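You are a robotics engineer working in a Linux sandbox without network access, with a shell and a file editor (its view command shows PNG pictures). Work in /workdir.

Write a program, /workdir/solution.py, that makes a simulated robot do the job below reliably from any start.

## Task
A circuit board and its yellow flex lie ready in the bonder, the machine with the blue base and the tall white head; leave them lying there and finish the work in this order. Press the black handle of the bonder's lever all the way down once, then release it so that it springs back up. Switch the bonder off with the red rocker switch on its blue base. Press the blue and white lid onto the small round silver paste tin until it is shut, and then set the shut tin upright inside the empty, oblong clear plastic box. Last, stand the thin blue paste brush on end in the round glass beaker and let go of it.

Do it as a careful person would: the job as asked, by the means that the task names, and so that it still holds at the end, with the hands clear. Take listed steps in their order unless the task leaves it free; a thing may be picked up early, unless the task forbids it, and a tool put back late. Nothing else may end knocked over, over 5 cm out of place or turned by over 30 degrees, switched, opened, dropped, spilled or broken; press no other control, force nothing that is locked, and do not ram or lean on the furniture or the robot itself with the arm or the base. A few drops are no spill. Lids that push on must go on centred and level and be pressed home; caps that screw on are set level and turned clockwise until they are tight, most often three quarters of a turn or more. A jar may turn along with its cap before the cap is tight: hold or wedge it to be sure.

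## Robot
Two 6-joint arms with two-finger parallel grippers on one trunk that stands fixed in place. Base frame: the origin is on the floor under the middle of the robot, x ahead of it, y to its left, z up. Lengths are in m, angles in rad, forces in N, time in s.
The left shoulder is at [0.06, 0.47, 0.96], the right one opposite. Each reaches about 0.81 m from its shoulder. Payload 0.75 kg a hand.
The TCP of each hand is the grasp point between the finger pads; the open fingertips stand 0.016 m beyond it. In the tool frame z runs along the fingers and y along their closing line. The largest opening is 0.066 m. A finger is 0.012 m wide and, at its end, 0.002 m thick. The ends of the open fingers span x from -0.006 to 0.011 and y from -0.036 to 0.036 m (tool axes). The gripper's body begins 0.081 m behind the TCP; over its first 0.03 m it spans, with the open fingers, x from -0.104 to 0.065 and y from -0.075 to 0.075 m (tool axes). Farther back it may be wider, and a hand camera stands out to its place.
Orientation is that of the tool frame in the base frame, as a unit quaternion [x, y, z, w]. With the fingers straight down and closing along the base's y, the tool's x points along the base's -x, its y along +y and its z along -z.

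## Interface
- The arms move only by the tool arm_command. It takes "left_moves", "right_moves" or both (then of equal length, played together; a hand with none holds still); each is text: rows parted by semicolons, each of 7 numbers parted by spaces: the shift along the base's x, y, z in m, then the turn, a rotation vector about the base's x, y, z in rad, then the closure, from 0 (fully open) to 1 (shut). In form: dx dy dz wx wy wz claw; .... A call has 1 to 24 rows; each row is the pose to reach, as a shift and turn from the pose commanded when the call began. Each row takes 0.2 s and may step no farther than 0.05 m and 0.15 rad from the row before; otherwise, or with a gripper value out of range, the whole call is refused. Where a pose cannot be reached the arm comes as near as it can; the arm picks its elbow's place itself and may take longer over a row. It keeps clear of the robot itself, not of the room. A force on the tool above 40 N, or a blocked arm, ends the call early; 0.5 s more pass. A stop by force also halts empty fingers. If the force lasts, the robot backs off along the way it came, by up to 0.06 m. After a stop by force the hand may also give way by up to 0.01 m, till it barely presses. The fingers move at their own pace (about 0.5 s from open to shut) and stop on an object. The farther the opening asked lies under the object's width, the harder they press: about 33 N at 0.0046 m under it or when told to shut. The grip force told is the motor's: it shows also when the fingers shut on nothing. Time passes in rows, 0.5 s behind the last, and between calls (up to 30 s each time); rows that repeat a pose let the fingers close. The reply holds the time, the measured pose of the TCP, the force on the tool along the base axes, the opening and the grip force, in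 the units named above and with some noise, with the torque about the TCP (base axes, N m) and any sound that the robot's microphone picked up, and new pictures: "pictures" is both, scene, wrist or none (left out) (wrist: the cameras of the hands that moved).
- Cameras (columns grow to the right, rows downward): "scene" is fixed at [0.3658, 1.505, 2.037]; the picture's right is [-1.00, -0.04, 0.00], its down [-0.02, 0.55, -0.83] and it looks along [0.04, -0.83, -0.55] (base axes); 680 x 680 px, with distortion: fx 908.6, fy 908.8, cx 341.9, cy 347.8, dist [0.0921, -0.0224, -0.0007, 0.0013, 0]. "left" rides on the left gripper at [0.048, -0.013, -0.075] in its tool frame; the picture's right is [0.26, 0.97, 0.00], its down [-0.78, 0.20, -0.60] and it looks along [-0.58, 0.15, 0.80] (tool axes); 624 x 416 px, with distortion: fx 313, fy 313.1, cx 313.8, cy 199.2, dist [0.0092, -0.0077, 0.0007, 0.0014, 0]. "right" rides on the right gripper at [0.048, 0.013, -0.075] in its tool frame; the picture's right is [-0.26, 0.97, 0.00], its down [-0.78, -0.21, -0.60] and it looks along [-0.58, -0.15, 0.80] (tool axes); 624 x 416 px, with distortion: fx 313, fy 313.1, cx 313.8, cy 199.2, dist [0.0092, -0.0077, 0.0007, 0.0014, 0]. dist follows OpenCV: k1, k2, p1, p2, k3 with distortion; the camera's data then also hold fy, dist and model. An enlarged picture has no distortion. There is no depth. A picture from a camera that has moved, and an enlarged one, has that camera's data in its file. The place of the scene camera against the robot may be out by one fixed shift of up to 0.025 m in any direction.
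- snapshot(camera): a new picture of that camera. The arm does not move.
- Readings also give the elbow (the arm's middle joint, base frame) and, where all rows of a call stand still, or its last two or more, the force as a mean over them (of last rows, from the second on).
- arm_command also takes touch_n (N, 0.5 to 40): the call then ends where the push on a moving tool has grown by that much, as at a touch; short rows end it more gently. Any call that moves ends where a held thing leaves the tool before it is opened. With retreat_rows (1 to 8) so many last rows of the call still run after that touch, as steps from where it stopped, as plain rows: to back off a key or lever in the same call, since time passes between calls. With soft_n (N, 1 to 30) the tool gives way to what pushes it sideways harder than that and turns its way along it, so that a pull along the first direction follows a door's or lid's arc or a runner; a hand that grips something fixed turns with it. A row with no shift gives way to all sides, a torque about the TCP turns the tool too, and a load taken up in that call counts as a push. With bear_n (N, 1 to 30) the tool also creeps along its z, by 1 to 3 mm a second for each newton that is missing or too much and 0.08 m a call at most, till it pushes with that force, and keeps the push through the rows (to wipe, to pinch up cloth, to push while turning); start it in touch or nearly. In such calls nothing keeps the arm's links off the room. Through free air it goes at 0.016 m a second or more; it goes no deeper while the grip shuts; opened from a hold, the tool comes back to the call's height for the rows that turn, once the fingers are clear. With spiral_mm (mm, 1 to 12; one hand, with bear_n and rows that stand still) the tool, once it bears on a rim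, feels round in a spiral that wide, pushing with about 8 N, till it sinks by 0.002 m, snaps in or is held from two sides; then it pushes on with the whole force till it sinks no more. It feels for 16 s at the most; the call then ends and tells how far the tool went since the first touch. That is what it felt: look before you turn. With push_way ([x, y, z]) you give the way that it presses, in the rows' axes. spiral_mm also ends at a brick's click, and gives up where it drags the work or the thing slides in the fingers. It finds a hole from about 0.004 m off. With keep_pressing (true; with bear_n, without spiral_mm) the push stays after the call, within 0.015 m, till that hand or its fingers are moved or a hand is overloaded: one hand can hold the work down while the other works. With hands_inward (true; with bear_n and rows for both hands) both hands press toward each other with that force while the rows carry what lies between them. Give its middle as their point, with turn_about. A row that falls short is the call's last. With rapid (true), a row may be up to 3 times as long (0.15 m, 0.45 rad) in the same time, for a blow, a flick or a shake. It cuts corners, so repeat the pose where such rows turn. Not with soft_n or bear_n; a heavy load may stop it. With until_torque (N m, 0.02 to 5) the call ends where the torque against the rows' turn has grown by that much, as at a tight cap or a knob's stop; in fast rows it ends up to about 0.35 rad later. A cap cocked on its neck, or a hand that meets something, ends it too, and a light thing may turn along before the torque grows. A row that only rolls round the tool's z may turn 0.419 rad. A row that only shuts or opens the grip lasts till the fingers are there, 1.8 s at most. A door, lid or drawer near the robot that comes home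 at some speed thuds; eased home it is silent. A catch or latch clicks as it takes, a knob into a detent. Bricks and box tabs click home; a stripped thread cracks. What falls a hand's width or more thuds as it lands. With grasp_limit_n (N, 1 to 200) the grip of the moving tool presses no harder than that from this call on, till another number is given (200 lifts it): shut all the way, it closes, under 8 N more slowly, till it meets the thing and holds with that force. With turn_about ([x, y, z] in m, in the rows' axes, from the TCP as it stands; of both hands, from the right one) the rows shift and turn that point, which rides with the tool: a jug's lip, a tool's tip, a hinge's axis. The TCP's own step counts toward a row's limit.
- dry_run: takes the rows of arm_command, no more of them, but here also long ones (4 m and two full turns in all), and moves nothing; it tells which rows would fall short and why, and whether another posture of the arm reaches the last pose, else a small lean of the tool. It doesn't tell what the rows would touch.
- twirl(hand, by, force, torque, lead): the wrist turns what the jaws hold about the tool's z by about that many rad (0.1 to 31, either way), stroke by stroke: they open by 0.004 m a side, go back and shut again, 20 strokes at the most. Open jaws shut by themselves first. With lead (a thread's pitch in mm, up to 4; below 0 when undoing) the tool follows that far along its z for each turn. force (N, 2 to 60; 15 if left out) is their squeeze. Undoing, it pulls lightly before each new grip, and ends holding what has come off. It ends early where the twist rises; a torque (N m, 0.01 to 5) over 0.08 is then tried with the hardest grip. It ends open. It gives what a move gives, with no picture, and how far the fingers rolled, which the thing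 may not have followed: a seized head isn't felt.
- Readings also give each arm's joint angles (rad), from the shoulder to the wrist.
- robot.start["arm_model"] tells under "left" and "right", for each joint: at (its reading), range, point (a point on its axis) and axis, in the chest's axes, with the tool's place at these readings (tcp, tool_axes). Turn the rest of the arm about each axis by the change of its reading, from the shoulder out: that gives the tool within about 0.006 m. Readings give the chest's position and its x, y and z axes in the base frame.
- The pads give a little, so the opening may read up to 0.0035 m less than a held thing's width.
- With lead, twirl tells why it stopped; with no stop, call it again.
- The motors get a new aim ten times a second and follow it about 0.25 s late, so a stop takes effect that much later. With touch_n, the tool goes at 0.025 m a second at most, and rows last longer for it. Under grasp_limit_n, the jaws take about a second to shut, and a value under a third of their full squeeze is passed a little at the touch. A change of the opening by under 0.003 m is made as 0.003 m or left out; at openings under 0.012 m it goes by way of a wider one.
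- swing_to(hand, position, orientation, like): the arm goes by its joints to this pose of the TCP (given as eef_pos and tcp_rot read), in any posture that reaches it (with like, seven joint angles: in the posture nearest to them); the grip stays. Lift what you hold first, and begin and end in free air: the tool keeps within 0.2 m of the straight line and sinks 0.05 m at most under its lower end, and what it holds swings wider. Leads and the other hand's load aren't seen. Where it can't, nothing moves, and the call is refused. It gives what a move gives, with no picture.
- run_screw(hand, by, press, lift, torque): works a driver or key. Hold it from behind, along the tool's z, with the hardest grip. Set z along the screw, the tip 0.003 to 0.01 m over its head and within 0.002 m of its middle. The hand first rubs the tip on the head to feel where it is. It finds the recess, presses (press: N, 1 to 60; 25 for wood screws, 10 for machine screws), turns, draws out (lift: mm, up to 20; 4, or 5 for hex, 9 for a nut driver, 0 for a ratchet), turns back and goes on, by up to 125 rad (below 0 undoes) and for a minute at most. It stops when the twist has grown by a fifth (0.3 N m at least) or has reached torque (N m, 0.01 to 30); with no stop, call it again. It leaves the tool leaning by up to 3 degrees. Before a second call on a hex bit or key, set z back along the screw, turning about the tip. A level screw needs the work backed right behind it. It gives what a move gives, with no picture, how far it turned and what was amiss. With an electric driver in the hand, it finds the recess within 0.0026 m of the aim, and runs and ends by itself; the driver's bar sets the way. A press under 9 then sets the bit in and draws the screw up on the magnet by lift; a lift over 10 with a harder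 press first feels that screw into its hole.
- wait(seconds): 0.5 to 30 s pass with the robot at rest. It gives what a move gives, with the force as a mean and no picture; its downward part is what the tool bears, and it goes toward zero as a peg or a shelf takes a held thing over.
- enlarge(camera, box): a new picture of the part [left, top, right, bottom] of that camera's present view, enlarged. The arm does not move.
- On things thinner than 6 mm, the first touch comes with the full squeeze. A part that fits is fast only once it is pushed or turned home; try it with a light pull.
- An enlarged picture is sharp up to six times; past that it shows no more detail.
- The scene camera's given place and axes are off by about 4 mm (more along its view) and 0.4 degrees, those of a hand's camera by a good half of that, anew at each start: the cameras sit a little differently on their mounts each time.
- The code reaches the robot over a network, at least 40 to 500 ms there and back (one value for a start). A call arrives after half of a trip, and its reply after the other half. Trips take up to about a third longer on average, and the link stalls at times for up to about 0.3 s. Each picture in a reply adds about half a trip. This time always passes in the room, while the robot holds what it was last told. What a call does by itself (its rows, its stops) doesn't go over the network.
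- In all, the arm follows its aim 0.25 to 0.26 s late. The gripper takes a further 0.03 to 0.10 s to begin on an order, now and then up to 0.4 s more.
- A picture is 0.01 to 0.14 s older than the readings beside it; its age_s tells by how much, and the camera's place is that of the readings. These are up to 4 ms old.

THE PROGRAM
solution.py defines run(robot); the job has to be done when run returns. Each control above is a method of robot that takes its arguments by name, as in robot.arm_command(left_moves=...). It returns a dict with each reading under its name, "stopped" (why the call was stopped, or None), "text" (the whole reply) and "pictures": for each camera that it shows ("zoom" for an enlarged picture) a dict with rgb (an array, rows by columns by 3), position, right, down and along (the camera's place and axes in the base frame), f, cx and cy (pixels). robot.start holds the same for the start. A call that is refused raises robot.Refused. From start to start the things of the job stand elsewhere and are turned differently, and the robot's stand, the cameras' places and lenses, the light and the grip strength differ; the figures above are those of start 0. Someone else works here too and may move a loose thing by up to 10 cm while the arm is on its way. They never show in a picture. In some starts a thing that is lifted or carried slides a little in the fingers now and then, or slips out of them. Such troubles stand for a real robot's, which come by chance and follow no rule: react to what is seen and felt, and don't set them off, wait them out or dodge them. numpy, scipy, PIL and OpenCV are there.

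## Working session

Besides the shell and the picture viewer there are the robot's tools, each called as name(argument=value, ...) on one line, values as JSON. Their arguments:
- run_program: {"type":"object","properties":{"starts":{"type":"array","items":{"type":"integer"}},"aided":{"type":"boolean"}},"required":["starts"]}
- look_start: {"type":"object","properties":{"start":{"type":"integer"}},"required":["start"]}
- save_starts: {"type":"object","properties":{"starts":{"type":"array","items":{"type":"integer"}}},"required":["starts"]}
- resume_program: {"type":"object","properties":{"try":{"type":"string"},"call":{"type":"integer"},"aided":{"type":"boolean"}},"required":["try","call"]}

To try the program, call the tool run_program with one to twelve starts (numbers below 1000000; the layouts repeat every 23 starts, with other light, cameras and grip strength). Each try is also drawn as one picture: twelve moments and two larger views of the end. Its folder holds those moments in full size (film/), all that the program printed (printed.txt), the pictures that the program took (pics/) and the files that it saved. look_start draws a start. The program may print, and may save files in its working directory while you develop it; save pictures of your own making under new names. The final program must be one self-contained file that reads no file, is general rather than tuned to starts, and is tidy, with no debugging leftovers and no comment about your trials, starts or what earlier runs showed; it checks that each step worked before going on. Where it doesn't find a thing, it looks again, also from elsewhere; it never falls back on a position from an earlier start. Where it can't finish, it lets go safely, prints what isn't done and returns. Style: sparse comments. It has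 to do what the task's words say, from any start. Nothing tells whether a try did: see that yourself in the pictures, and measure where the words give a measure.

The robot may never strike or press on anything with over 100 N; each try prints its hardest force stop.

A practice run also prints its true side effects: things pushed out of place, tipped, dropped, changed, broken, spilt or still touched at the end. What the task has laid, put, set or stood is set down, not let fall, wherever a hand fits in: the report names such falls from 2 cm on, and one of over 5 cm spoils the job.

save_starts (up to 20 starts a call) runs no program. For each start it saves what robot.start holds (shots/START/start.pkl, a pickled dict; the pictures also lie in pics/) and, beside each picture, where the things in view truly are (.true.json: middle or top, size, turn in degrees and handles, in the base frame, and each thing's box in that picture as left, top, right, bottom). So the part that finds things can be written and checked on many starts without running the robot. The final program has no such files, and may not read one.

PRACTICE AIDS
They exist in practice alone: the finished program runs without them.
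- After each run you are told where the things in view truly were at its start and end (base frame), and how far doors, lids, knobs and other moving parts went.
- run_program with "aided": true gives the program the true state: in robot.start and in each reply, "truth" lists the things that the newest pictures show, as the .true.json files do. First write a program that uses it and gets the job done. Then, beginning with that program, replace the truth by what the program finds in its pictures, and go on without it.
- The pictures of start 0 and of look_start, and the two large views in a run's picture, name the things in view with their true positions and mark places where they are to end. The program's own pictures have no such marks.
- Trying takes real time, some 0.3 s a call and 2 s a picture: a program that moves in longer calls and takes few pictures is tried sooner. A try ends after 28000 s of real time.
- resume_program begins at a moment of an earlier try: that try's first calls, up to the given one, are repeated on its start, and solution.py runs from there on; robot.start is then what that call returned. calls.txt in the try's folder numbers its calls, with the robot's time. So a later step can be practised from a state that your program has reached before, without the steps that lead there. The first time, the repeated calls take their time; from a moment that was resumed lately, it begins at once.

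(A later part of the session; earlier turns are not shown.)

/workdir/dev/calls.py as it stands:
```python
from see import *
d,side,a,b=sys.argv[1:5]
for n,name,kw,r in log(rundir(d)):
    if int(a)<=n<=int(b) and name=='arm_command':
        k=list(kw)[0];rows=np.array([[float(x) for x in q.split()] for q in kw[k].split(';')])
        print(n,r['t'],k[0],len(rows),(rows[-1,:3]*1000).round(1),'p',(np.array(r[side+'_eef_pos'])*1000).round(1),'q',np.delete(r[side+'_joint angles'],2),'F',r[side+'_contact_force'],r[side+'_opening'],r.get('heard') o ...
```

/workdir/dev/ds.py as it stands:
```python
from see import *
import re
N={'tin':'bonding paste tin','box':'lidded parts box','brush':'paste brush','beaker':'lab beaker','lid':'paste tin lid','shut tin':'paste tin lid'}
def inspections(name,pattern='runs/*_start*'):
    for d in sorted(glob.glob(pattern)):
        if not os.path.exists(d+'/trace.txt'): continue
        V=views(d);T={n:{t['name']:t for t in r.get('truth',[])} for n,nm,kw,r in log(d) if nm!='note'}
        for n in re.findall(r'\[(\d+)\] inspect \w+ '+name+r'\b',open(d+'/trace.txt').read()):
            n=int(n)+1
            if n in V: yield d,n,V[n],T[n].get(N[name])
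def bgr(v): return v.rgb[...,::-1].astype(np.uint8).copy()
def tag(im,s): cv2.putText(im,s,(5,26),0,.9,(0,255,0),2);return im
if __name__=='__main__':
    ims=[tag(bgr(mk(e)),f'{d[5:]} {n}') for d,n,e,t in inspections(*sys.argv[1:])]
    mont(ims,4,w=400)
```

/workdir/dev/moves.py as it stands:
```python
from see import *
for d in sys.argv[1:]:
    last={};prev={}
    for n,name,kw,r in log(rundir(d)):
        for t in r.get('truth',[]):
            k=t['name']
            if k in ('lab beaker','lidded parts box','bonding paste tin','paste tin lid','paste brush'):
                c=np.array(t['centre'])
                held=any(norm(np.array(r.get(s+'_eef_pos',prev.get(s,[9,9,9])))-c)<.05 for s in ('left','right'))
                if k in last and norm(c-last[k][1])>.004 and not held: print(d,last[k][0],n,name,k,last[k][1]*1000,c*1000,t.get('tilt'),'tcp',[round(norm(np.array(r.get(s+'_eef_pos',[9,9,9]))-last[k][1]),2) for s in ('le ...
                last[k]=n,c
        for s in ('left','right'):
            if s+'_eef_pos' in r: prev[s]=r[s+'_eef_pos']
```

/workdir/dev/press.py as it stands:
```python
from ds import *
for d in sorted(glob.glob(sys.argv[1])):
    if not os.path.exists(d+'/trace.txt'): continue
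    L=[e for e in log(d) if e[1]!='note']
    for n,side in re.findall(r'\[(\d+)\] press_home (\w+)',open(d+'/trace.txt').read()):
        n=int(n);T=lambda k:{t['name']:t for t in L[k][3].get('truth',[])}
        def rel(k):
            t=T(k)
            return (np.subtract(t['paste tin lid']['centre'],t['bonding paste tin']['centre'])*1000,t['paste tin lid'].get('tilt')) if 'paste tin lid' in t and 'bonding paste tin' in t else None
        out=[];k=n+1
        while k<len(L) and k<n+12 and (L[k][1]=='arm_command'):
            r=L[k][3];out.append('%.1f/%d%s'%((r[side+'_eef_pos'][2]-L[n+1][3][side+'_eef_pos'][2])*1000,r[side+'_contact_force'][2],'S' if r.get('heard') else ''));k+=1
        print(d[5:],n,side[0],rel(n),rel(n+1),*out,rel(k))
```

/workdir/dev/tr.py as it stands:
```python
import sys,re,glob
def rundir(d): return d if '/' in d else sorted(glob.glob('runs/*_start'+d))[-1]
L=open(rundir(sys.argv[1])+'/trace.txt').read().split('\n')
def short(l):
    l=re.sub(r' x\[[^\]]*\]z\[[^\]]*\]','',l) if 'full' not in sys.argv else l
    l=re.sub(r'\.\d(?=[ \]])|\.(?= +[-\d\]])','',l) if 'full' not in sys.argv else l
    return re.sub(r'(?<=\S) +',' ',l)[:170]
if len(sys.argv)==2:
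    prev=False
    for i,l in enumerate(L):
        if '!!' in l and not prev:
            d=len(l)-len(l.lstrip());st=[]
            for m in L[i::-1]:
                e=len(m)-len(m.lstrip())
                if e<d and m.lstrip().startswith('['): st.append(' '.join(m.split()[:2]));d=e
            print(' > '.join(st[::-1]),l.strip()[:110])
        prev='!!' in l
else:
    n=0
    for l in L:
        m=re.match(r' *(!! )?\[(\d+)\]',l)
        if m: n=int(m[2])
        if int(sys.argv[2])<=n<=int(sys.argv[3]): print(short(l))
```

run_program(starts=[12,8,15,16,18,19,20,21,22], aided=true)

```text
start 12: the program ran to its end; ended at 323 s after 175 calls; force stops 0; side effects: none; picture: runs/014_start12/film.png
truly, at the start (base frame, m): bonder lever middle [0.588, 0.165, 1.205], turned to -0.0 degrees (shut 0.0, open 62.0); bonder heater switch middle [0.575, 0.44, 0.906], turned to 9.0 degrees (shut -9.0, open 9.0); bonding paste tin middle [0.451, 0.161, 0.858], turned -146.0 degrees; chip box top [0.446, 0.347, 0.854], turned 77.0 degrees; paste brush middle [0.419, -0.099, 0.855], turned -4.0 degrees; lab beaker middle [0.41, -0.187, 0.897], turned 56.0 degrees; lidded parts box middle [0.446, 0.347, 0.88], turned 77.0 degrees; heat tape roll middle [0.39, 0.61, 0.855], turned -90.0 degrees; test button middle [0.606, -0.425, 0.894], slid to -0.0 (shut 0.0, open 0.003); clear tape roll middle [0.39, 0.73, 0.856], turned -90.0 degrees; curled end of the flex middle [0.512, 0.651, 0.851], turned to 1.3 degrees (shut 0.0, open 80.0); middle of the flex middle [0.525, 0.65, 0.85], turned to 0.0 degrees (shut 0.0, open 80.0); driver flex middle [0.538, 0.649, 0.85], turned 175.0 degrees; bonder head middle [0.66, 0.25, 1.021], slid to 0.0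 (shut 0.0, open 0.043)
truly, at the end (base frame, m): bonder lever middle [0.588, 0.165, 1.205], turned to -0.0 degrees (shut 0.0, open 62.0); bonder heater switch middle [0.575, 0.44, 0.906], turned to -9.0 degrees (shut -9.0, open 9.0); chip box top [0.446, 0.347, 0.854], turned 77.0 degrees; paste brush middle [0.413, -0.156, 0.95], turned 82.0 degrees; lab beaker middle [0.41, -0.187, 0.897], turned 56.0 degrees; lidded parts box middle [0.446, 0.347, 0.88], turned 77.0 degrees; paste tin lid middle [0.447, 0.346, 0.869], turned -32.0 degrees; heat tape roll middle [0.39, 0.61, 0.855], turned -90.0 degrees; clear tape roll middle [0.39, 0.73, 0.856], turned -90.0 degrees; test button middle [0.606, -0.425, 0.894], slid to -0.0 (shut 0.0, open 0.003); bonder head middle [0.66, 0.25, 1.021], slid to 0.0 (shut 0.0, open 0.043)
truly, parts that move: bonder lever turns from 0 (shut) to 62 (open) degrees: -0 at the start, -0 to 62 on the way, -0 at the end; bonder heater switch turns from -9 (shut) to 9 (open) degrees: 9 at the start, -9 to 9 on the way, -9 at the end; test button slides from 0 (shut) to 3 (open) mm: -0 at the start, -0 to -0 on the way, -0 at the end; curled end of the flex turns from 0 (shut) to 80 (open) degrees: 1.3 at the start, 1.3 to 1.3 on the way, 1.3 at the end; middle of the flex turns from 0 (shut) to 80 (open) degrees: 0 at the start, 0 to 0 on the way, 0 at the end; bonder head slides from 0 (shut) to 43 (open) mm: 0 at the start, 0 to 43 on the way, 0 at the end; preheater dial turns from 0 (shut) to 270 (open) degrees: 0 at the start, 0 to 0 on the way, 0 at the end; tester lid turns from 0 (shut) to 100 (open) degrees: 100 at the start, 100 to 100 on the way, 100 at the end
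All steps are done.

start 8: the program ran to its end; ended at 356 s after 187 calls; force stops 0; side effects: none; picture: runs/014_start8/film.png
truly, at the start (base frame, m): bonder lever middle [0.588, 0.165, 1.205], turned to -0.0 degrees (shut 0.0, open 62.0); bonder heater switch middle [0.575, 0.44, 0.906], turned to 9.0 degrees (shut -9.0, open 9.0); bonding paste tin middle [0.491, 0.2, 0.858], turned -88.0 degrees; chip box top [0.435, 0.368, 0.854], turned 178.0 degrees; paste brush middle [0.347, -0.079, 0.855], turned 87.0 degrees; lab beaker middle [0.427, -0.263, 0.897], turned -158.0 degrees; lidded parts box middle [0.435, 0.368, 0.88], turned 178.0 degrees; heat tape roll middle [0.39, 0.61, 0.855], turned -90.0 degrees; test button middle [0.606, -0.425, 0.894], slid to -0.0 (shut 0.0, open 0.003); clear tape roll middle [0.39, 0.73, 0.856], turned -90.0 degrees; curled end of the flex middle [0.512, 0.651, 0.851], turned to 1.3 degrees (shut 0.0, open 80.0); middle of the flex middle [0.525, 0.65, 0.85], turned to 0.0 degrees (shut 0.0, open 80.0); driver flex middle [0.538, 0.649, 0.85], turned 175.0 degrees; bonder head middle [0.66, 0.25, 1.021], slid to 0.0 (shut 0.0, open 0.043)
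truly, at the end (base frame, m): bonder lever middle [0.588, 0.165, 1.205], turned to -0.0 degrees (shut 0.0, open 62.0); bonder heater switch middle [0.575, 0.44, 0.906], turned to -9.0 degrees (shut -9.0, open 9.0); chip box top [0.435, 0.368, 0.854], turned 178.0 degrees; paste brush middle [0.429, -0.234, 0.95], turned 79.0 degrees; lab beaker middle [0.427, -0.263, 0.897], turned -158.0 degrees; lidded parts box middle [0.435, 0.368, 0.88], turned 178.0 degrees; paste tin lid middle [0.439, 0.368, 0.869], turned 177.0 degrees; heat tape roll middle [0.39, 0.61, 0.855], turned -90.0 degrees; test button middle [0.606, -0.425, 0.894], slid to -0.0 (shut 0.0, open 0.003); clear tape roll middle [0.39, 0.73, 0.856], turned -90.0 degrees; curled end of the flex middle [0.512, 0.651, 0.851], turned to 1.3 degrees (shut 0.0, open 80.0); middle of the flex middle [0.525, 0.65, 0.85], turned to 0.0 degrees (shut 0.0, open 80.0); driver flex middle [0.538, 0.649, 0.85], turned 175.0 degrees; bonder head middle [0.66, 0.25, 1.021], slid to 0.0 (shut 0.0, open 0.043)
truly, parts that move: bonder lever turns from 0 (shut) to 62 (open) degrees: -0 at the start, -0 to 62 on the way, -0 at the end; bonder heater switch turns from -9 (shut) to 9 (open) degrees: 9 at the start, -9 to 9 on the way, -9 at the end; test button slides from 0 (shut) to 3 (open) mm: -0 at the start, -0 to -0 on the way, -0 at the end; curled end of the flex turns from 0 (shut) to 80 (open) degrees: 1.3 at the start, 1.3 to 1.3 on the way, 1.3 at the end; middle of the flex turns from 0 (shut) to 80 (open) degrees: 0 at the start, 0 to 0 on the way, 0 at the end; bonder head slides from 0 (shut) to 43 (open) mm: 0 at the start, 0 to 43 on the way, 0 at the end; preheater dial turns from 0 (shut) to 270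 (open) degrees: 0 at the start, 0 to 0 on the way, 0 at the end; tester lid turns from 0 (shut) to 100 (open) degrees: 100 at the start, 100 to 100 on the way, 100 at the end
All steps are done.

start 15: the program ran to its end; ended at 358 s after 180 calls; force stops 0; side effects: none; picture: runs/014_start15/film.png
truly, at the start (base frame, m): bonder lever middle [0.588, 0.165, 1.205], turned to -0.0 degrees (shut 0.0, open 62.0); bonder heater switch middle [0.575, 0.44, 0.906], turned to 9.0 degrees (shut -9.0, open 9.0); bonding paste tin middle [0.499, 0.115, 0.858], turned -98.0 degrees; chip box top [0.419, 0.327, 0.854], turned 83.0 degrees; paste brush middle [0.435, 0.063, 0.855], turned -98.0 degrees; lab beaker middle [0.443, -0.276, 0.897], turned -104.0 degrees; lidded parts box middle [0.419, 0.327, 0.88], turned 83.0 degrees; heat tape roll middle [0.39, 0.61, 0.855], turned -90.0 degrees; clear tape roll middle [0.39, 0.73, 0.856], turned -90.0 degrees; test button middle [0.606, -0.425, 0.894], slid to -0.0 (shut 0.0, open 0.003); curled end of the flex middle [0.512, 0.651, 0.851], turned to 1.3 degrees (shut 0.0, open 80.0); middle of the flex middle [0.525, 0.65, 0.85], turned to 0.0 degrees (shut 0.0, open 80.0); driver flex middle [0.538, 0.649, 0.85], turned 175.0 degrees; bonder head middle [0.66, 0.25, 1.021], slid to 0.0 (shut 0.0, open 0.043)
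truly, at the end (base frame, m): bonder lever middle [0.588, 0.165, 1.205], turned to -0.0 degrees (shut 0.0, open 62.0); bonder heater switch middle [0.575, 0.44, 0.906], turned to -9.0 degrees (shut -9.0, open 9.0); bonding paste tin middle [0.419, 0.324, 0.862], turned 66.0 degrees; chip box top [0.419, 0.327, 0.854], turned 83.0 degrees; paste brush middle [0.451, -0.247, 0.949], turned 77.0 degrees; lab beaker middle [0.443, -0.276, 0.897], turned -104.0 degrees; lidded parts box middle [0.419, 0.327, 0.88], turned 83.0 degrees; heat tape roll middle [0.39, 0.61, 0.855], turned -90.0 degrees; paste tin lid middle [0.419, 0.324, 0.869], turned 97.0 degrees; test button middle [0.606, -0.425, 0.894], slid to -0.0 (shut 0.0, open 0.003); clear tape roll middle [0.39, 0.73, 0.856], turned -90.0 degrees; curled end of the flex middle [0.512, 0.651, 0.851], turned to 1.3 degrees (shut 0.0, open 80.0); middle of the flex middle [0.525, 0.65, 0.85], turned to 0.0 degrees (shut 0.0, open 80.0); driver flex middle [0.538, 0.649, 0.85], turned 175.0 degrees; bonder head middle [0.66, 0.25, 1.021], slid to 0.0 (shut 0.0, open 0.043)
truly, parts that move: bonder lever turns from 0 (shut) to 62 (open) degrees: -0 at the start, -0 to 62 on the way, -0 at the end; bonder heater switch turns from -9 (shut) to 9 (open) degrees: 9 at the start, -9 to 9 on the way, -9 at the end; test button slides from 0 (shut) to 3 (open) mm: -0 at the start, -0 to -0 on the way, -0 at the end; curled end of the flex turns from 0 (shut) to 80 (open) degrees: 1.3 at the start, 1.3 to 1.3 on the way, 1.3 at the end; middle of the flex turns from 0 (shut) to 80 (open) degrees: 0 at the start, 0 to 0 on the way, 0 at the end; bonder head slides from 0 (shut) to 43 (open) mm: 0 at the start, 0 to 43 on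 the way, 0 at the end; preheater dial turns from 0 (shut) to 270 (open) degrees: 0 at the start, 0 to 0 on the way, 0 at the end; tester lid turns from 0 (shut) to 100 (open) degrees: 100 at the start, 100 to 100 on the way, 100 at the end
All steps are done.

start 16: the program ran to its end; ended at 370 s after 199 calls; force stops 0; side effects: none; picture: runs/014_start16/film.png
truly, at the start (base frame, m): bonder lever middle [0.588, 0.165, 1.205], turned to -0.0 degrees (shut 0.0, open 62.0); bonder heater switch middle [0.575, 0.44, 0.906], turned to 9.0 degrees (shut -9.0, open 9.0); bonding paste tin middle [0.456, 0.06, 0.858], turned -141.0 degrees; chip box top [0.435, 0.246, 0.854], turned -75.0 degrees; paste brush middle [0.365, -0.12, 0.855], turned 111.0 degrees; lab beaker middle [0.447, -0.294, 0.897], turned -99.0 degrees; heat tape roll middle [0.39, 0.61, 0.855], turned -90.0 degrees; lidded parts box middle [0.435, 0.246, 0.88], turned -75.0 degrees; clear tape roll middle [0.39, 0.73, 0.856], turned -90.0 degrees; test button middle [0.606, -0.425, 0.894], slid to -0.0 (shut 0.0, open 0.003); curled end of the flex middle [0.512, 0.651, 0.851], turned to 1.3 degrees (shut 0.0, open 80.0); middle of the flex middle [0.525, 0.65, 0.85], turned to 0.0 degrees (shut 0.0, open 80.0); driver flex middle [0.538, 0.649, 0.85], turned 175.0 degrees; bonder head middle [0.66, 0.25, 1.021], slid to 0.0 (shut 0.0, open 0.043)
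truly, at the end (base frame, m): bonder lever middle [0.588, 0.165, 1.205], turned to -0.0 degrees (shut 0.0, open 62.0); bonder heater switch middle [0.575, 0.44, 0.906], turned to -9.0 degrees (shut -9.0, open 9.0); bonding paste tin middle [0.435, 0.244, 0.862], turned 77.0 degrees; chip box top [0.435, 0.246, 0.854], turned -75.0 degrees; paste brush middle [0.453, -0.264, 0.948], turned 83.0 degrees; lab beaker middle [0.447, -0.294, 0.897], turned -100.0 degrees; lidded parts box middle [0.435, 0.246, 0.88], turned -75.0 degrees; paste tin lid middle [0.435, 0.244, 0.869], turned 126.0 degrees; test button middle [0.606, -0.425, 0.894], slid to -0.0 (shut 0.0, open 0.003); bonder head middle [0.66, 0.25, 1.021], slid to 0.0 (shut 0.0, open 0.043)
truly, parts that move: bonder lever turns from 0 (shut) to 62 (open) degrees: -0 at the start, -0 to 62 on the way, -0 at the end; bonder heater switch turns from -9 (shut) to 9 (open) degrees: 9 at the start, -9 to 9 on the way, -9 at the end; test button slides from 0 (shut) to 3 (open) mm: -0 at the start, -0 to -0 on the way, -0 at the end; curled end of the flex turns from 0 (shut) to 80 (open) degrees: 1.3 at the start, 1.3 to 1.3 on the way, 1.3 at the end; middle of the flex turns from 0 (shut) to 80 (open) degrees: 0 at the start, 0 to 0 on the way, 0 at the end; bonder head slides from 0 (shut) to 43 (open) mm: 0 at the start, 0 to 43 on the way, 0 at the end; preheater dial turns from 0 (shut) to 270 (open) degrees: 0 at the start, 0 to 0 on the way, 0 at the end; tester lid turns from 0 (shut) to 100 (open) degrees: 100 at the start, 100 to 100 on the way, 100 at the end
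Trouble: the brush is not where it was
All steps are done.

start 18: the program ran to its end; ended at 327 s after 184 calls; force stops 0; side effects: none; picture: runs/014_start18/film.png
truly, at the start (base frame, m): bonder lever middle [0.588, 0.215, 1.205], turned to -0.0 degrees (shut 0.0, open 62.0); bonder heater switch middle [0.575, 0.49, 0.906], turned to 9.0 degrees (shut -9.0, open 9.0); bonding paste tin middle [0.394, 0.071, 0.858], turned -7.0 degrees; chip box top [0.396, 0.312, 0.854], turned -142.0 degrees; paste brush middle [0.444, -0.053, 0.855], turned -174.0 degrees; lab beaker middle [0.391, -0.199, 0.897], turned -116.0 degrees; lidded parts box middle [0.396, 0.312, 0.88], turned -142.0 degrees; heat tape roll middle [0.39, 0.66, 0.855], turned -90.0 degrees; test button middle [0.606, -0.375, 0.894], slid to -0.0 (shut 0.0, open 0.003); bonder head middle [0.66, 0.3, 1.021], slid to 0.0 (shut 0.0, open 0.043); hot bar middle [0.66, 0.3, 0.976], slid to -0.0 (shut 0.0, open 0.003); clear tape roll middle [0.39, 0.78, 0.856], turned -90.0 degrees; preheater dial middle [0.561, -0.7, 0.884], turned to 0.0 degrees (shut 0.0, open 270.0); driver flex middle [0.642, 0.313, 0.913], turned -90.0 degrees; job card middle [0.4, -0.78, 0.85], turned -87.0 degrees
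truly, at the end (base frame, m): bonder lever middle [0.588, 0.215, 1.205], turned to -0.0 degrees (shut 0.0, open 62.0); bonder heater switch middle [0.575, 0.49, 0.906], turned to -9.0 degrees (shut -9.0, open 9.0); chip box top [0.401, 0.313, 0.854], turned -142.0 degrees; paste brush middle [0.401, -0.172, 0.95], turned 78.0 degrees; lab beaker middle [0.391, -0.199, 0.897], turned -116.0 degrees; lidded parts box middle [0.401, 0.313, 0.88], turned -142.0 degrees; paste tin lid middle [0.413, 0.316, 0.869], turned -98.0 degrees; test button middle [0.606, -0.375, 0.894], slid to -0.0 (shut 0.0, open 0.003); bonder head middle [0.66, 0.3, 1.021], slid to 0.0 (shut 0.0, open 0.043); hot bar middle [0.66, 0.3, 0.976], slid to -0.0 (shut 0.0, open 0.003); preheater dial middle [0.561, -0.7, 0.884], turned to 0.0 degrees (shut 0.0, open 270.0)
truly, parts that move: bonder lever turns from 0 (shut) to 62 (open) degrees: -0 at the start, -0 to 62 on the way, -0 at the end; bonder heater switch turns from -9 (shut) to 9 (open) degrees: 9 at the start, -9 to 9 on the way, -9 at the end; test button slides from 0 (shut) to 3 (open) mm: -0 at the start, -0 to -0 on the way, -0 at the end; bonder head slides from 0 (shut) to 43 (open) mm: 0 at the start, 0 to 43 on the way, 0 at the end; hot bar slides from 0 (shut) to 3 (open) mm: -0 at the start, -0 to 0.9 on the way, -0 at the end; preheater dial turns from 0 (shut) to 270 (open) degrees: 0 at the start, 0 to 0 on the way, 0 at the end; tester power switch turns from -9 (shut) to 9 (open) degrees: -9 at the start, -9 to -9 on the way, -9 at the end; tester lid turns from 0 (shut) to 100 (open) degrees: 100 at the start, 100 to 100 on the way, 100 at the end
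All steps are done.

start 19: the program ran to its end; ended at 352 s after 199 calls; force stops 0; side effects: none; picture: runs/014_start19/film.png
truly, at the start (base frame, m): bonder lever middle [0.588, 0.265, 1.205], turned to -0.0 degrees (shut 0.0, open 62.0); bonder heater switch middle [0.575, 0.54, 0.906], turned to 9.0 degrees (shut -9.0, open 9.0); bonding paste tin middle [0.473, 0.186, 0.858], turned -104.0 degrees; chip box top [0.395, 0.341, 0.854], turned 133.0 degrees; paste brush middle [0.406, 0.105, 0.855], turned -82.0 degrees; lab beaker middle [0.426, -0.171, 0.897], turned -33.0 degrees; lidded parts box middle [0.395, 0.341, 0.88], turned 133.0 degrees; heat tape roll middle [0.39, 0.71, 0.855], turned -90.0 degrees; bonder head middle [0.66, 0.35, 1.021], slid to 0.0 (shut 0.0, open 0.043); job card middle [0.4, -0.73, 0.85], turned -87.0 degrees; preheater dial middle [0.561, -0.65, 0.884], turned to 0.0 degrees (shut 0.0, open 270.0); hot bar middle [0.66, 0.35, 0.976], slid to -0.0 (shut 0.0, open 0.003); test button middle [0.606, -0.325, 0.894], slid to -0.0 (shut 0.0, open 0.003); driver flex middle [0.642, 0.363, 0.913], turned -90.0 degrees; middle of the flex middle [0.642, 0.35, 0.913], turned to 0.0 degrees (shut 0.0, open 80.0); curled end of the flex middle [0.642, 0.337, 0.915], turned to 1.3 degrees (shut 0.0, open 80.0)
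truly, at the end (base frame, m): bonder lever middle [0.588, 0.265, 1.205], turned to -0.0 degrees (shut 0.0, open 62.0); bonder heater switch middle [0.575, 0.54, 0.906], turned to -9.0 degrees (shut -9.0, open 9.0); chip box top [0.395, 0.341, 0.854], turned 133.0 degrees; paste brush middle [0.432, -0.143, 0.951], turned 81.0 degrees; lab beaker middle [0.425, -0.171, 0.897], turned -33.0 degrees; lidded parts box middle [0.395, 0.341, 0.88], turned 133.0 degrees; paste tin lid middle [0.394, 0.34, 0.869], turned -3.0 degrees; heat tape roll middle [0.39, 0.71, 0.855], turned -90.0 degrees; bonder head middle [0.66, 0.35, 1.021], slid to 0.0 (shut 0.0, open 0.043); job card middle [0.4, -0.73, 0.85], turned -87.0 degrees; preheater dial middle [0.561, -0.65, 0.884], turned to 0.0 degrees (shut 0.0, open 270.0); hot bar middle [0.66, 0.35, 0.976], slid to -0.0 (shut 0.0, open 0.003); test button middle [0.606, -0.325, 0.894], slid to -0.0 (shut 0.0, open 0.003); driver flex middle [0.642, 0.363, 0.913], turned -90.0 degrees; middle of the flex middle [0.642, 0.35, 0.913], turned to 0.0 degrees (shut 0.0, open 80.0); curled end of the flex middle [0.642, 0.337, 0.915], turned to 1.3 degrees (shut 0.0, open 80.0)
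truly, parts that move: bonder lever turns from 0 (shut) to 62 (open) degrees: -0 at the start, -0 to 62 on the way, -0 at the end; bonder heater switch turns from -9 (shut) to 9 (open) degrees: 9 at the start, -9 to 9 on the way, -9 at the end; bonder head slides from 0 (shut) to 43 (open) mm: 0 at the start, 0 to 43 on the way, 0 at the end; preheater dial turns from 0 (shut) to 270 (open) degrees: 0 at the start, 0 to 0 on the way, 0 at the end; hot bar slides from 0 (shut) to 3 (open) mm: -0 at the start, -0 to 0.9 on the way, -0 at the end; test button slides from 0 (shut) to 3 (open) mm: -0 at the start, -0 to -0 on the way, -0 at the end; middle of the flex turns from 0 (shut) to 80 (open) degrees: 0 at the start, 0 to 0 on the way, 0 at the end; curled end of the flex turns from 0 (shut) to 80 (open) degrees: 1.3 at the start, 1.3 to 1.3 on the way, 1.3 at the end
All steps are done.

start 20: the program ran to its end; ended at 395 s after 195 calls; force stops 0; side effects: none; picture: runs/014_start20/film.png
truly, at the start (base frame, m): bonder lever middle [0.588, 0.165, 1.205], turned to -0.0 degrees (shut 0.0, open 62.0); bonder heater switch middle [0.575, 0.44, 0.906], turned to 9.0 degrees (shut -9.0, open 9.0); bonding paste tin middle [0.463, 0.187, 0.858], turned -117.0 degrees; chip box top [0.39, 0.342, 0.854], turned 139.0 degrees; paste brush middle [0.394, 0.043, 0.855], turned 57.0 degrees; lab beaker middle [0.377, -0.248, 0.897], turned 63.0 degrees; lidded parts box middle [0.39, 0.342, 0.88], turned 139.0 degrees; heat tape roll middle [0.39, 0.61, 0.855], turned -90.0 degrees; test button middle [0.606, -0.425, 0.894], slid to -0.0 (shut 0.0, open 0.003); clear tape roll middle [0.39, 0.73, 0.856], turned -90.0 degrees; curled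 end of the flex middle [0.512, 0.651, 0.851], turned to 1.3 degrees (shut 0.0, open 80.0); middle of the flex middle [0.525, 0.65, 0.85], turned to 0.0 degrees (shut 0.0, open 80.0); driver flex middle [0.538, 0.649, 0.85], turned 175.0 degrees; bonder head middle [0.66, 0.25, 1.021], slid to 0.0 (shut 0.0, open 0.043)
truly, at the end (base frame, m): bonder lever middle [0.588, 0.165, 1.205], turned to -0.0 degrees (shut 0.0, open 62.0); bonder heater switch middle [0.575, 0.44, 0.906], turned to -9.0 degrees (shut -9.0, open 9.0); chip box top [0.39, 0.342, 0.854], turned 139.0 degrees; paste brush middle [0.384, -0.217, 0.951], turned 81.0 degrees; lab beaker middle [0.377, -0.248, 0.897], turned 63.0 degrees; lidded parts box middle [0.39, 0.342, 0.88], turned 139.0 degrees; paste tin lid middle [0.391, 0.339, 0.869], turned 177.0 degrees; heat tape roll middle [0.39, 0.61, 0.855], turned -90.0 degrees; test button middle [0.606, -0.425, 0.894], slid to -0.0 (shut 0.0, open 0.003); clear tape roll middle [0.39, 0.73, 0.856], turned -90.0 degrees; curled end of the flex middle [0.512, 0.651, 0.851], turned to 1.3 degrees (shut 0.0, open 80.0); bonder head middle [0.66, 0.25, 1.021], slid to 0.0 (shut 0.0, open 0.043)
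truly, parts that move: bonder lever turns from 0 (shut) to 62 (open) degrees: -0 at the start, -0 to 62 on the way, -0 at the end; bonder heater switch turns from -9 (shut) to 9 (open) degrees: 9 at the start, -9 to 9 on the way, -9 at the end; test button slides from 0 (shut) to 3 (open) mm: -0 at the start, -0 to -0 on the way, -0 at the end; curled end of the flex turns from 0 (shut) to 80 (open) degrees: 1.3 at the start, 1.3 to 1.3 on the way, 1.3 at the end; middle of the flex turns from 0 (shut) to 80 (open) degrees: 0 at the start, 0 to 0 on the way, 0 at the end; bonder head slides from 0 (shut) to 43 (open) mm: 0 at the start, 0 to 43 on the way, 0 at the end; preheater dial turns from 0 (shut) to 270 (open) degrees: 0 at the start, 0 to 0 on the way, 0 at the end; tester lid turns from 0 (shut) to 100 (open) degrees: 100 at the start, 100 to 100 on the way, 100 at the end
All steps are done.

start 21: the program ran to its end; ended at 398 s after 221 calls; force stops 0; side effects: none; picture: runs/014_start21/film.png
truly, at the start (base frame, m): bonder lever middle [0.588, 0.165, 1.205], turned to -0.0 degrees (shut 0.0, open 62.0); bonder heater switch middle [0.575, 0.44, 0.906], turned to 9.0 degrees (shut -9.0, open 9.0); bonding paste tin middle [0.492, 0.07, 0.858], turned 152.0 degrees; chip box top [0.396, 0.284, 0.854], turned -53.0 degrees; paste brush middle [0.416, -0.005, 0.855], turned 95.0 degrees; lab beaker middle [0.399, -0.251, 0.897], turned 31.0 degrees; heat tape roll middle [0.39, 0.61, 0.855], turned -90.0 degrees; lidded parts box middle [0.396, 0.284, 0.88], turned -53.0 degrees; test button middle [0.606, -0.425, 0.894], slid to -0.0 (shut 0.0, open 0.003); clear tape roll middle [0.39, 0.73, 0.856], turned -90.0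 degrees; curled end of the flex middle [0.512, 0.651, 0.851], turned to 1.3 degrees (shut 0.0, open 80.0); middle of the flex middle [0.525, 0.65, 0.85], turned to 0.0 degrees (shut 0.0, open 80.0); driver flex middle [0.538, 0.649, 0.85], turned 175.0 degrees; bonder head middle [0.66, 0.25, 1.021], slid to 0.0 (shut 0.0, open 0.043)
truly, at the end (base frame, m): bonder lever middle [0.588, 0.165, 1.205], turned to -0.0 degrees (shut 0.0, open 62.0); bonder heater switch middle [0.575, 0.44, 0.906], turned to -9.0 degrees (shut -9.0, open 9.0); bonding paste tin middle [0.395, 0.281, 0.862], turned -173.0 degrees; chip box top [0.396, 0.284, 0.854], turned -53.0 degrees; paste brush middle [0.412, -0.223, 0.951], turned 67.0 degrees; lab beaker middle [0.399, -0.251, 0.897], turned 31.0 degrees; heat tape roll middle [0.39, 0.61, 0.855], turned -90.0 degrees; lidded parts box middle [0.396, 0.284, 0.88], turned -53.0 degrees; paste tin lid middle [0.395, 0.281, 0.869], turned -31.0 degrees; test button middle [0.606, -0.425, 0.894], slid to -0.0 (shut 0.0, open 0.003); clear tape roll middle [0.39, 0.73, 0.856], turned -90.0 degrees; driver flex middle [0.538, 0.649, 0.85], turned 175.0 degrees; bonder head middle [0.66, 0.25, 1.021], slid to 0.0 (shut 0.0, open 0.043)
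truly, parts that move: bonder lever turns from 0 (shut) to 62 (open) degrees: -0 at the start, -0 to 62 on the way, -0 at the end; bonder heater switch turns from -9 (shut) to 9 (open) degrees: 9 at the start, -9 to 9 on the way, -9 at the end; test button slides from 0 (shut) to 3 (open) mm: -0 at the start, -0 to -0 on the way, -0 at the end; curled end of the flex turns from 0 (shut) to 80 (open) degrees: 1.3 at the start, 1.3 to 1.3 on the way, 1.3 at the end; middle of the flex turns from 0 (shut) to 80 (open) degrees: 0 at the start, 0 to 0 on the way, 0 at the end; bonder head slides from 0 (shut) to 43 (open) mm: 0 at the start, 0 to 43 on the way, 0 at the end; preheater dial turns from 0 (shut) to 270 (open) degrees: 0 at the start, 0 to 0 on the way, 0 at the end; tester lid turns from 0 (shut) to 100 (open) degrees: 100 at the start, 100 to 100 on the way, 100 at the end
All steps are done.

start 22: the program ran to its end; ended at 433 s after 249 calls; force stops 0; side effects: none; picture: runs/014_start22/film.png
truly, at the start (base frame, m): bonder lever middle [0.538, 0.215, 1.205], turned to -0.0 degrees (shut 0.0, open 62.0); bonder heater switch middle [0.525, 0.49, 0.906], turned to 9.0 degrees (shut -9.0, open 9.0); bonding paste tin middle [0.425, 0.212, 0.858], turned -179.0 degrees; chip box top [0.401, 0.356, 0.854], turned -93.0 degrees; paste brush middle [0.311, 0.097, 0.855], turned -63.0 degrees; lab beaker middle [0.343, -0.219, 0.897], turned 157.0 degrees; lidded parts box middle [0.401, 0.356, 0.88], turned -93.0 degrees; heat tape roll middle [0.34, 0.66, 0.855], turned -90.0 degrees; test button middle [0.556, -0.375, 0.894], slid to -0.0 (shut 0.0, open 0.003); bonder head middle [0.61, 0.3, 1.021], slid to 0.0 (shut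 0.0, open 0.043); hot bar middle [0.61, 0.3, 0.976], slid to -0.0 (shut 0.0, open 0.003); driver flex middle [0.592, 0.313, 0.913], turned -90.0 degrees; middle of the flex middle [0.592, 0.3, 0.913], turned to 0.0 degrees (shut 0.0, open 80.0); curled end of the flex middle [0.592, 0.287, 0.915], turned to 1.3 degrees (shut 0.0, open 80.0); driver flex middle [0.488, 0.699, 0.85], turned 175.0 degrees; clear tape roll middle [0.34, 0.78, 0.856], turned -90.0 degrees
truly, at the end (base frame, m): bonder lever middle [0.538, 0.215, 1.205], turned to -0.0 degrees (shut 0.0, open 62.0); bonder heater switch middle [0.525, 0.49, 0.906], turned to -9.0 degrees (shut -9.0, open 9.0); bonding paste tin middle [0.4, 0.354, 0.862], turned -138.0 degrees; chip box top [0.401, 0.356, 0.854], turned -93.0 degrees; paste brush middle [0.348, -0.189, 0.951], turned 79.0 degrees; lab beaker middle [0.343, -0.219, 0.897], turned 157.0 degrees; lidded parts box middle [0.401, 0.356, 0.88], turned -93.0 degrees; paste tin lid middle [0.4, 0.354, 0.869], turned -3.0 degrees; heat tape roll middle [0.34, 0.66, 0.855], turned -90.0 degrees; test button middle [0.556, -0.375, 0.894], slid to -0.0 (shut 0.0, open 0.003); bonder head middle [0.61, 0.3, 1.021], slid to 0.0 (shut 0.0, open 0.043); hot bar middle [0.61, 0.3, 0.976], slid to -0.0 (shut 0.0, open 0.003); driver flex middle [0.592, 0.313, 0.913], turned -90.0 degrees; middle of the flex middle [0.592, 0.3, 0.913], turned to 0.0 degrees (shut 0.0, open 80.0); curled end of the flex middle [0.592, 0.287, 0.915], turned to 1.3 degrees (shut 0.0, open 80.0); driver flex middle [0.488, 0.699, 0.85], turned 175.0 degrees
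truly, parts that move: bonder lever turns from 0 (shut) to 62 (open) degrees: -0 at the start, -0 to 62 on the way, -0 at the end; bonder heater switch turns from -9 (shut) to 9 (open) degrees: 9 at the start, -9 to 9 on the way, -9 at the end; test button slides from 0 (shut) to 3 (open) mm: -0 at the start, -0 to -0 on the way, -0 at the end; bonder head slides from 0 (shut) to 43 (open) mm: 0 at the start, 0 to 43 on the way, 0 at the end; hot bar slides from 0 (shut) to 3 (open) mm: -0 at the start, -0 to 0.9 on the way, -0 at the end; middle of the flex turns from 0 (shut) to 80 (open) degrees: 0 at the start, 0 to 0 on the way, 0 at the end; curled end of the flex turns from 0 (shut) to 80 (open) degrees: 1.3 at the start, 1.3 to 1.3 on the way, 1.3 at the end; preheater dial turns from 0 (shut) to 270 (open) degrees: 0 at the start, 0 to 0 on the way, 0 at the end
All steps are done.
```

```bash
cd /workdir; cp solution.py dev/solution_014.py; for s in 16 18 19 21 22 15 20 12 8; do echo "== $s"; python3 dev/tr.py $s; done; python3 dev/moves.py 16 18 19 21 22 | cut -c1-400; python3 dev/press.py 'runs/014*'
```

```text
== 16
[144] stand_brush > [148] fetch > [151] pick > [154] inspect !! [155] Trouble('the brush is not where it was')
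== 18
== 19
== 21
== 22
== 15
== 20
== 12
== 8
16 152 153 arm_command paste brush [ 365. -120.  855.] [384. -25. 854.] 72 tcp [np.float64(0.67), np.float64(0.05)]
16 191 192 arm_command paste brush [ 454. -271.  959.] [ 453. -264.  948.] 68 tcp [np.float64(0.52), np.float64(0.05)]
21 196 197 arm_command paste brush [419.  -5. 856.] [419.   1. 915.] 32 tcp [np.float64(0.58), np.float64(0.11)]
21 197 198 arm_command paste brush [419.   1. 915.] [ 411. -194. 1059.] 97 tcp [np.float64(0.54), np.float64(0.29)]
21 205 206 arm_command paste brush [ 411. -193. 1061.] [ 415. -220. 1081.] 69 tcp [np.float64(0.68), np.float64(0.08)]
21 210 211 arm_command paste brush [ 414. -220. 1079.] [ 417. -213. 1074.] 65 tcp [np.float64(0.29), np.float64(0.05)]
21 211 212 arm_command paste brush [ 417. -213. 1074.] [ 409. -228.  958.] 65 tcp [np.float64(0.29), np.float64(0.07)]
21 215 216 arm_command paste brush [ 408. -228.  957.] [ 412. -223.  951.] 57 tcp [np.float64(0.35), np.float64(0.05)]
014_start12 93 l (array([ 1.,  0., 17.]), 0) (array([ 1., -1., 12.]), 0) 0.0/-1 0.0/4 -0.1/12 -0.3/19 -0.7/24 (array([ 1., -2., 11.]), 2)
014_start15 90 l (array([ 0.,  0., 18.]), 1) (array([ 0.,  0., 13.]), 1) 0.0/-1 -1.7/4 -4.9/8 -6.0/17S -6.1/24 (array([0., 0., 7.]), 0)
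014_start16 97 r (array([ 0.,  1., 17.]), 0) (array([-1.,  0., 13.]), 1) 0.0/-2 -0.8/6 -4.8/10 -6.5/14S -6.8/23 (array([0., 0., 6.]), 0)
014_start18 95 r (array([ 0., -1., 16.]), 1) (array([ 1., -1., 11.]), 0) 0.0/0 -3.4/2 -3.9/10 -5.0/15S -5.1/24 (array([0., 0., 6.]), 0)
014_start19 87 l (array([-2.,  0., 18.]), 0) (array([-1.,  1., 15.]), 0) 0.0/2 -0.9/3 -2.2/9 -2.3/15 -2.4/21 (array([-3.,  1., 12.]), 1)
014_start19 113 l (array([-2.,  1., 18.]), 0) (array([ 0., -1., 17.]), 1) 0.0/3 -0.2/3 -8.9/6 -9.2/10 -10.1/19S -10.0/25 (array([0., 0., 7.]), 0)
014_start20 106 l (array([ 0., -1., 17.]), 0) (array([ 0.,  0., 10.]), 0) 0.0/-1 -2.2/1 -2.7/8 -3.7/15S -3.9/23 (array([0., 0., 7.]), 0)
014_start21 105 r (array([ 1.,  0., 17.]), 0) (array([ 0., -1., 10.]), 1) 0.0/-1 -2.1/3 -3.0/11 -3.8/19S -4.0/24 (array([0., 0., 7.]), 1)
014_start22 109 l (array([-2.,  0., 16.]), 1) (array([-2.,  1., 13.]), 1) 0.0/-2 0.0/3 -0.3/10 -0.5/16 -0.9/21 (array([-2.,  1., 12.]), 0)
014_start22 134 l (array([-2.,  0., 16.]), 1) (array([-2.,  0., 13.]), 1) 0.0/-3 -0.1/0 -0.5/8 -0.8/19 -1.0/24 -1.7/29 (array([-2.,  0., 11.]), 2)
014_start22 160 l (array([-2.,  0., 17.]), 1) (array([-1., -1., 12.]), 1) 0.0/0 -0.4/2 -4.1/5 -5.7/11S -6.0/22 (array([0., 0., 7.]), 1)
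014_start8 103 l (array([ 0.,  0., 17.]), 1) (array([0., 0., 8.]), 1) 0.0/-2 -0.3/3 -1.6/7S -1.9/15 (array([0., 0., 7.]), 0)
```

View /workdir/runs/014_start18/film.png

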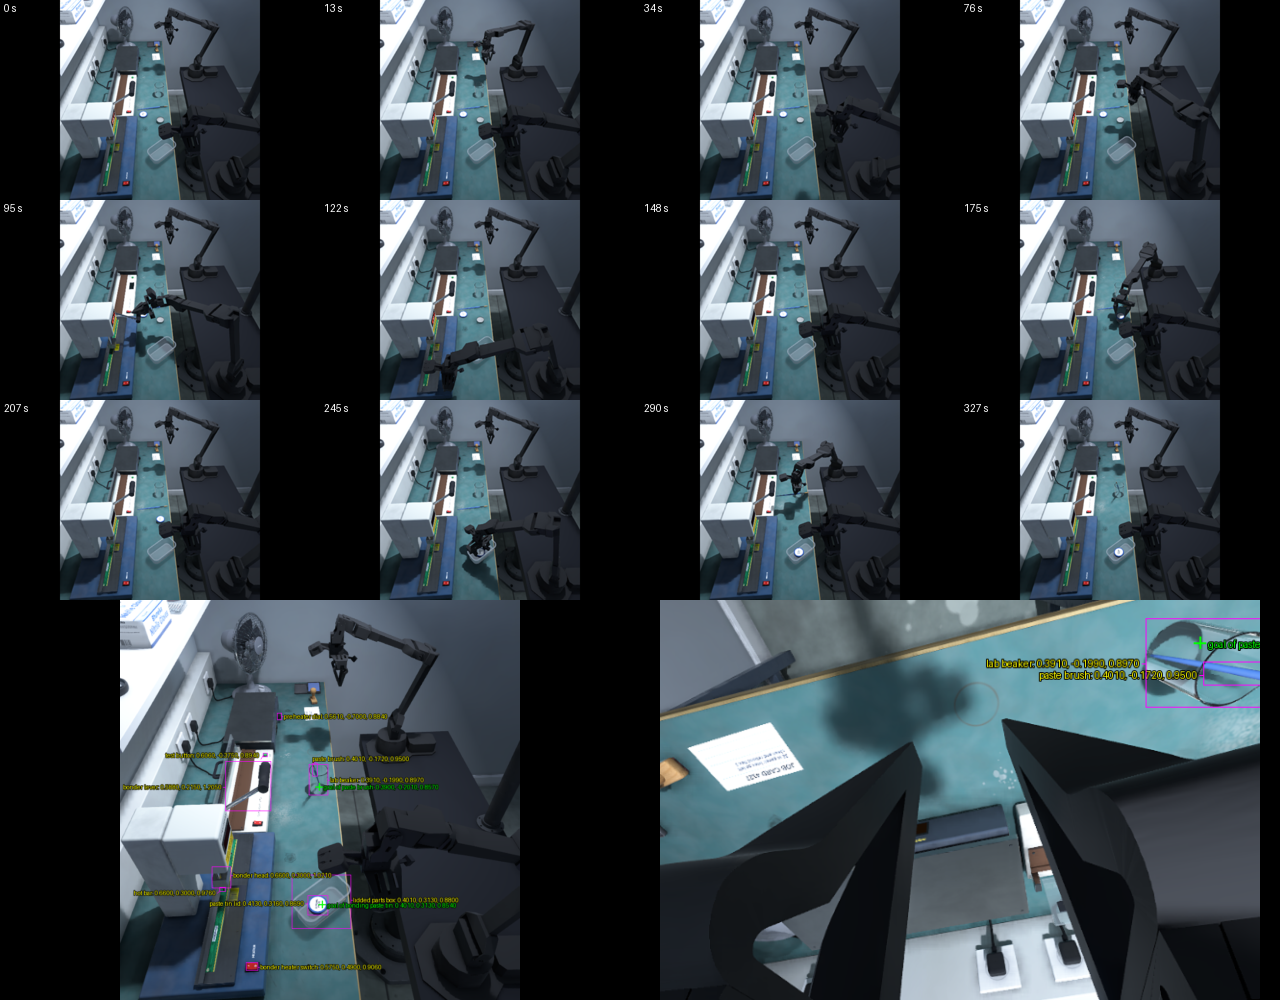

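```bash
cd /workdir && grep -n "press_home" -B4 -A8 runs/014_start12/trace.txt | cut -c1-200; python3 dev/calls.py 12 left 93 106 | cut -c1-250; for s in 19 22; do grep -n "\] bring .* tin" -A32 runs/014_start$s/trace.txt | grep -A1 "inspect\|press_home\|remeasure" | grep -v "^--" | cut -c1-150 | head -48; done
```

```text
79-   -> None held ([449.7 161.5 890.5] x[ 97.   19.9 -14.2]z[14.1  2.1 99. ]) hold [-6.4 -0.5 19.3] 0.0545 click
80-  [92] remeasure left
81-   -> None held ([452.2 161.6 869.7] x[98.  20.1  0.2]z[ -0.2  -0.1 100. ]) hold [-6.3 -0.5 19.3] 0.0545 click
82-  -> None held ([452.2 161.6 869.7] x[98.  20.1  0.2]z[ -0.2  -0.1 100. ]) hold [-6.3 -0.5 19.3] 0.0545 click
83: [93] press_home left [451.6 161.2 858.8] x[98.  19.9  0. ]z[  0.   0. 100.] 20
84-  [98] remeasure left
85-   -> None held ([452.5 160.8 864.4] x[98.4 17.7 -2. ]z[ 2.5 -2.4 99.9]) hold [-6.6 -0.4 19. ] 0.0545 
86-  -> True held ([450.7 161.6 859.7] x[98.  19.9 -2.8]z[ 3.1 -1.2 99.9]) hold [-6.6 -0.4 19. ] 0.0545 snap
87- [101] let_go left
88-  [101] forget_load left
89-[103] box_tin
90- [103] fetch shut tin .
91-  [103] find_missing
94 191.7 l 5 [ 0.2 -0.4 -5.9] p [457.3 162.5 889.4] q [ 0.96  0.48  1.77 -1.19  0.93  1.92] F [2.7, -3.6, -1.1] 0.0545  
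95 193.0 l 3 [-2.1  0.9 -9.4] p [457.3 162.7 889.4] q [ 0.96  0.48  1.77 -1.19  0.93  1.91] F [0.2, 0.4, 4.5] 0.0545  
96 194.3 l 3 [ -2.6   1.9 -10.9] p [457.4 162.7 889.3] q [ 0.96  0.48  1.77 -1.19  0.93  1.91] F [0.1, -0.5, 12.8] 0.0545  
97 195.6 l 3 [ -2.7   2.1 -10.8] p [457.5 162.6 889.1] q [ 0.96  0.48  1.77 -1.19  0.93  1.9 ] F [-1.7, -0.3, 19.7] 0.0545  
98 196.8 l 3 [ -2.9   2.3 -10.7] p [457.5 162.7 888.7] q [ 0.96  0.48  1.77 -1.19  0.93  1.89] F [-1.9, 3.2, 24.8] 0.0545  
100 198.4 l 3 [ 9.6 -7.3 39.1] p [456.2 163.5 883.5] q [ 0.96  0.49  1.77 -1.18  0.94  1.91] F [-1.7, 3.5, -4.0] 0.0545 snap 
101 199.9 l 4 [-0.1  0.2 -1.6] p [456.2 163.4 883.9] q [ 0.96  0.49  1.77 -1.18  0.94  1.91] F [-1.8, 4.0, -2.6] 0.0545  
102 201.2 l 3 [0. 0. 0.] p [456.7 163.2 885.2] q [ 0.96  0.49  1.76 -1.18  0.94  1.9 ] F [-2.8, 3.7, -1.7] 0.066  
103 203.3 l 7 [-30.6  -6.6  25.6] p [426.4 156.  910.1] q [ 1.03  0.41  1.79 -1.11  1.01  1.88] F [-1.7, 1.9, -2.5] 0.066  
104 205.9 l 9 [-68.6  21.9  89.3] p [ 359.4  174.8 1004.7] q [ 1.02  0.21  1.57 -0.53  1.42  1.64] F [1.9, -3.3, 0.7] 0.066  
58-   [81] inspect left tin 0.600
59-    [81] examine left tin 0.600
68-   [83] inspect left tin 0.150
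69-    [83] examine left tin 0.150
75-  [84] remeasure left
76-   -> None held ([468.4 188.7 897.3] x[92.3 38.5 -0.3]z[  0.6  -0.6 100. ]) hold [ 1.8 -0.6 17. ] 0.0545 click
77-  [86] remeasure left
78-   -> None held ([473.3 187.7 873.1] x[92.  39.1 -0.5]z[  0.5   0.1 100. ]) hold [ 1.8 -0.6 17. ] 0.0545 click
80- [87] press_home left [474.1 187.6 861.8] x[92.1 38.9  0. ]z[  0.   0. 100.] 20
81-  [92] remeasure left
82-   -> None held ([473.1 189.  867.5] x[91.6 40.   1.2]z[ -1.2  -0.3 100. ]) hold [ 1.9 -0.6 17. ] 0.0545 
84- [95] remeasure left
85-  -> None held ([472.4 190.4 895.8] x[91.8 39.7  1.4]z[ -0.8  -1.6 100. ]) hold [ 1.9 -0.7 17. ] 0.0545 
90-   [97] inspect left tin 0.600
91-    [97] examine left tin 0.600
100-   [99] inspect left tin 0.150
101-    [99] examine left tin 0.150
107-  [100] remeasure left
108-   -> None held ([472.9 189.8 897.4] x[92.2 38.7  0.2]z[ -0.3   0.1 100. ]) hold [ 1.9 -0.7 17. ] 0.0545 
109-  [108] remeasure left
110-   -> None held ([472.8 188.8 872.5] x[92.  39.1 -0.4]z[  0.5  -0.  100. ]) hold [ 1.9 -0.7 17. ] 0.0545 
111-  [112] remeasure left
112-   -> None held ([473.6 189.2 873.6] x[92.  39.1 -0.1]z[  0.2  -0.2 100. ]) hold [ 1.9 -0.7 17. ] 0.0545 
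114- [113] press_home left [474.3 189.  862. ] x[92.1 38.9  0. ]z[  0.   0. 100.] 25
115-  [119] remeasure left
116-   -> None held ([473.4 189.4 862.2] x[92.4 38.3 -0.3]z[  0.5  -0.5 100. ]) hold [ 1.9 -0.7 17. ] 0.0545 snap
86-   [97] inspect left tin 0.600
87-    [97] examine left tin 0.600
96-   [99] inspect left tin 0.150
97-    [99] examine left tin 0.150
103-  [100] remeasure left
104-   -> None held ([427.3 210.9 894.6] x[69.2 72.2  0.3]z[  0.1  -0.4 100. ]) hold [ 2.3 -0.3 20.4] 0.0543 click
105-  [103] remeasure left
106-   -> None held ([427.  211.3 869.5] x[69.6 71.8  0.1]z[  0.   -0.2 100. ]) hold [ 2.3 -0.3 20.4] 0.0543 click
107-  [105] remeasure left
108-   -> None held ([427.2 210.9 869.6] x[69.5 71.9  0.1]z[ -0.1   0.  100. ]) hold [ 2.3 -0.3 20.4] 0.0543 click
109-  [107] remeasure left
110-   -> None held ([427.2 211.2 869.7] x[69.6 71.8  0.2]z[ -0.   -0.2 100. ]) hold [ 2.3 -0.3 20.4] 0.0543 click
112- [109] press_home left [428.6 211.  858.7] x[69.7 71.7  0. ]z[  0.   0. 100.] 20
113-  [114] remeasure left
114-   -> None held ([426.9 212.6 865. ] x[69.3 72.1 -0.4]z[  0.1   0.5 100. ]) hold [ 2.2 -0.3 20.4] 0.0543 
122-   [119] inspect left tin 0.600
123-    [119] examine left tin 0.600
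132-   [121] inspect left tin 0.150
133-    [121] examine left tin 0.150
139-  [122] remeasure left
140-   -> None held ([428.  213.3 896.1] x[69.1 72.2  0.2]z[ -0.4   0.  100. ]) hold [ 2.1 -0.3 20.5] 0.0543 
141-  [125] remeasure left
142-   -> None held ([427.2 211.7 870.5] x[69.7 71.7 -0. ]z[  0.1  -0.  100. ]) hold [ 2.2 -0.3 20.5] 0.0543 
143-  [127] remeasure left
144-   -> None held ([427.5 211.9 870.1] x[69.6 71.8  0.1]z[ -0.   -0.1 100. ]) hold [ 2.1 -0.3 20.5] 0.0543 
145-  [131] remeasure left
146-   -> None held ([427.1 211.7 870.5] x[69.7 71.7  0.2]z[ -0.1  -0.2 100. ]) hold [ 2.2 -0.3 20.4] 0.0543 
148- [134] press_home left [428.5 211.1 858.9] x[69.7 71.7  0. ]z[  0.   0. 100.] 25
149-  [140] remeasure left
150-   -> None held ([427.5 211.8 864.2] x[69.1 72.2  1.8]z[ -2.8   0.2 100. ]) hold [ 2.5 -0.5 20. ] 0.0545 
158-   [145] inspect left tin 0.600
159-    [145] examine left tin 0.600
168-   [147] inspect left tin 0.150
169-    [147] examine left tin 0.150
175-  [148] remeasure left
176-   -> None held ([425.6 213.1 896.1] x[69.7 71.7 -0. ]z[  0.   0. 100.]) hold [ 2.5 -0.5 20. ] 0.0543 
177-  [152] remeasure left
178-   -> None held ([426.8 212.2 870.8] x[69.6 71.8  0.1]z[  0.   -0.2 100. ]) hold [ 2.5 -0.5 20. ] 0.0543 
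179-  [154] remeasure left
180-   -> None held ([426.7 211.7 870.5] x[69.6 71.8 -0.2]z[  0.1   0.1 100. ]) hold [ 2.5 -0.5 20. ] 0.0543 
181-  [158] remeasure left
182-   -> None held ([426.6 212.4 870.3] x[69.4 72.   0. ]z[  0.2  -0.2 100. ]) hold [ 2.5 -0.5 20. ] 0.0543 
184- [160] press_home left [428.3 211.7 859. ] x[69.7 71.7  0. ]z[  0.   0. 100.] 25
185-  [165] remeasure left
186-   -> None held ([426.6 211.8 859.4] x[69.7 71.7 -0.2]z[  0.6  -0.4 100. ]) hold [ 2.5 -0.5 20. ] 0.0543 snap
```

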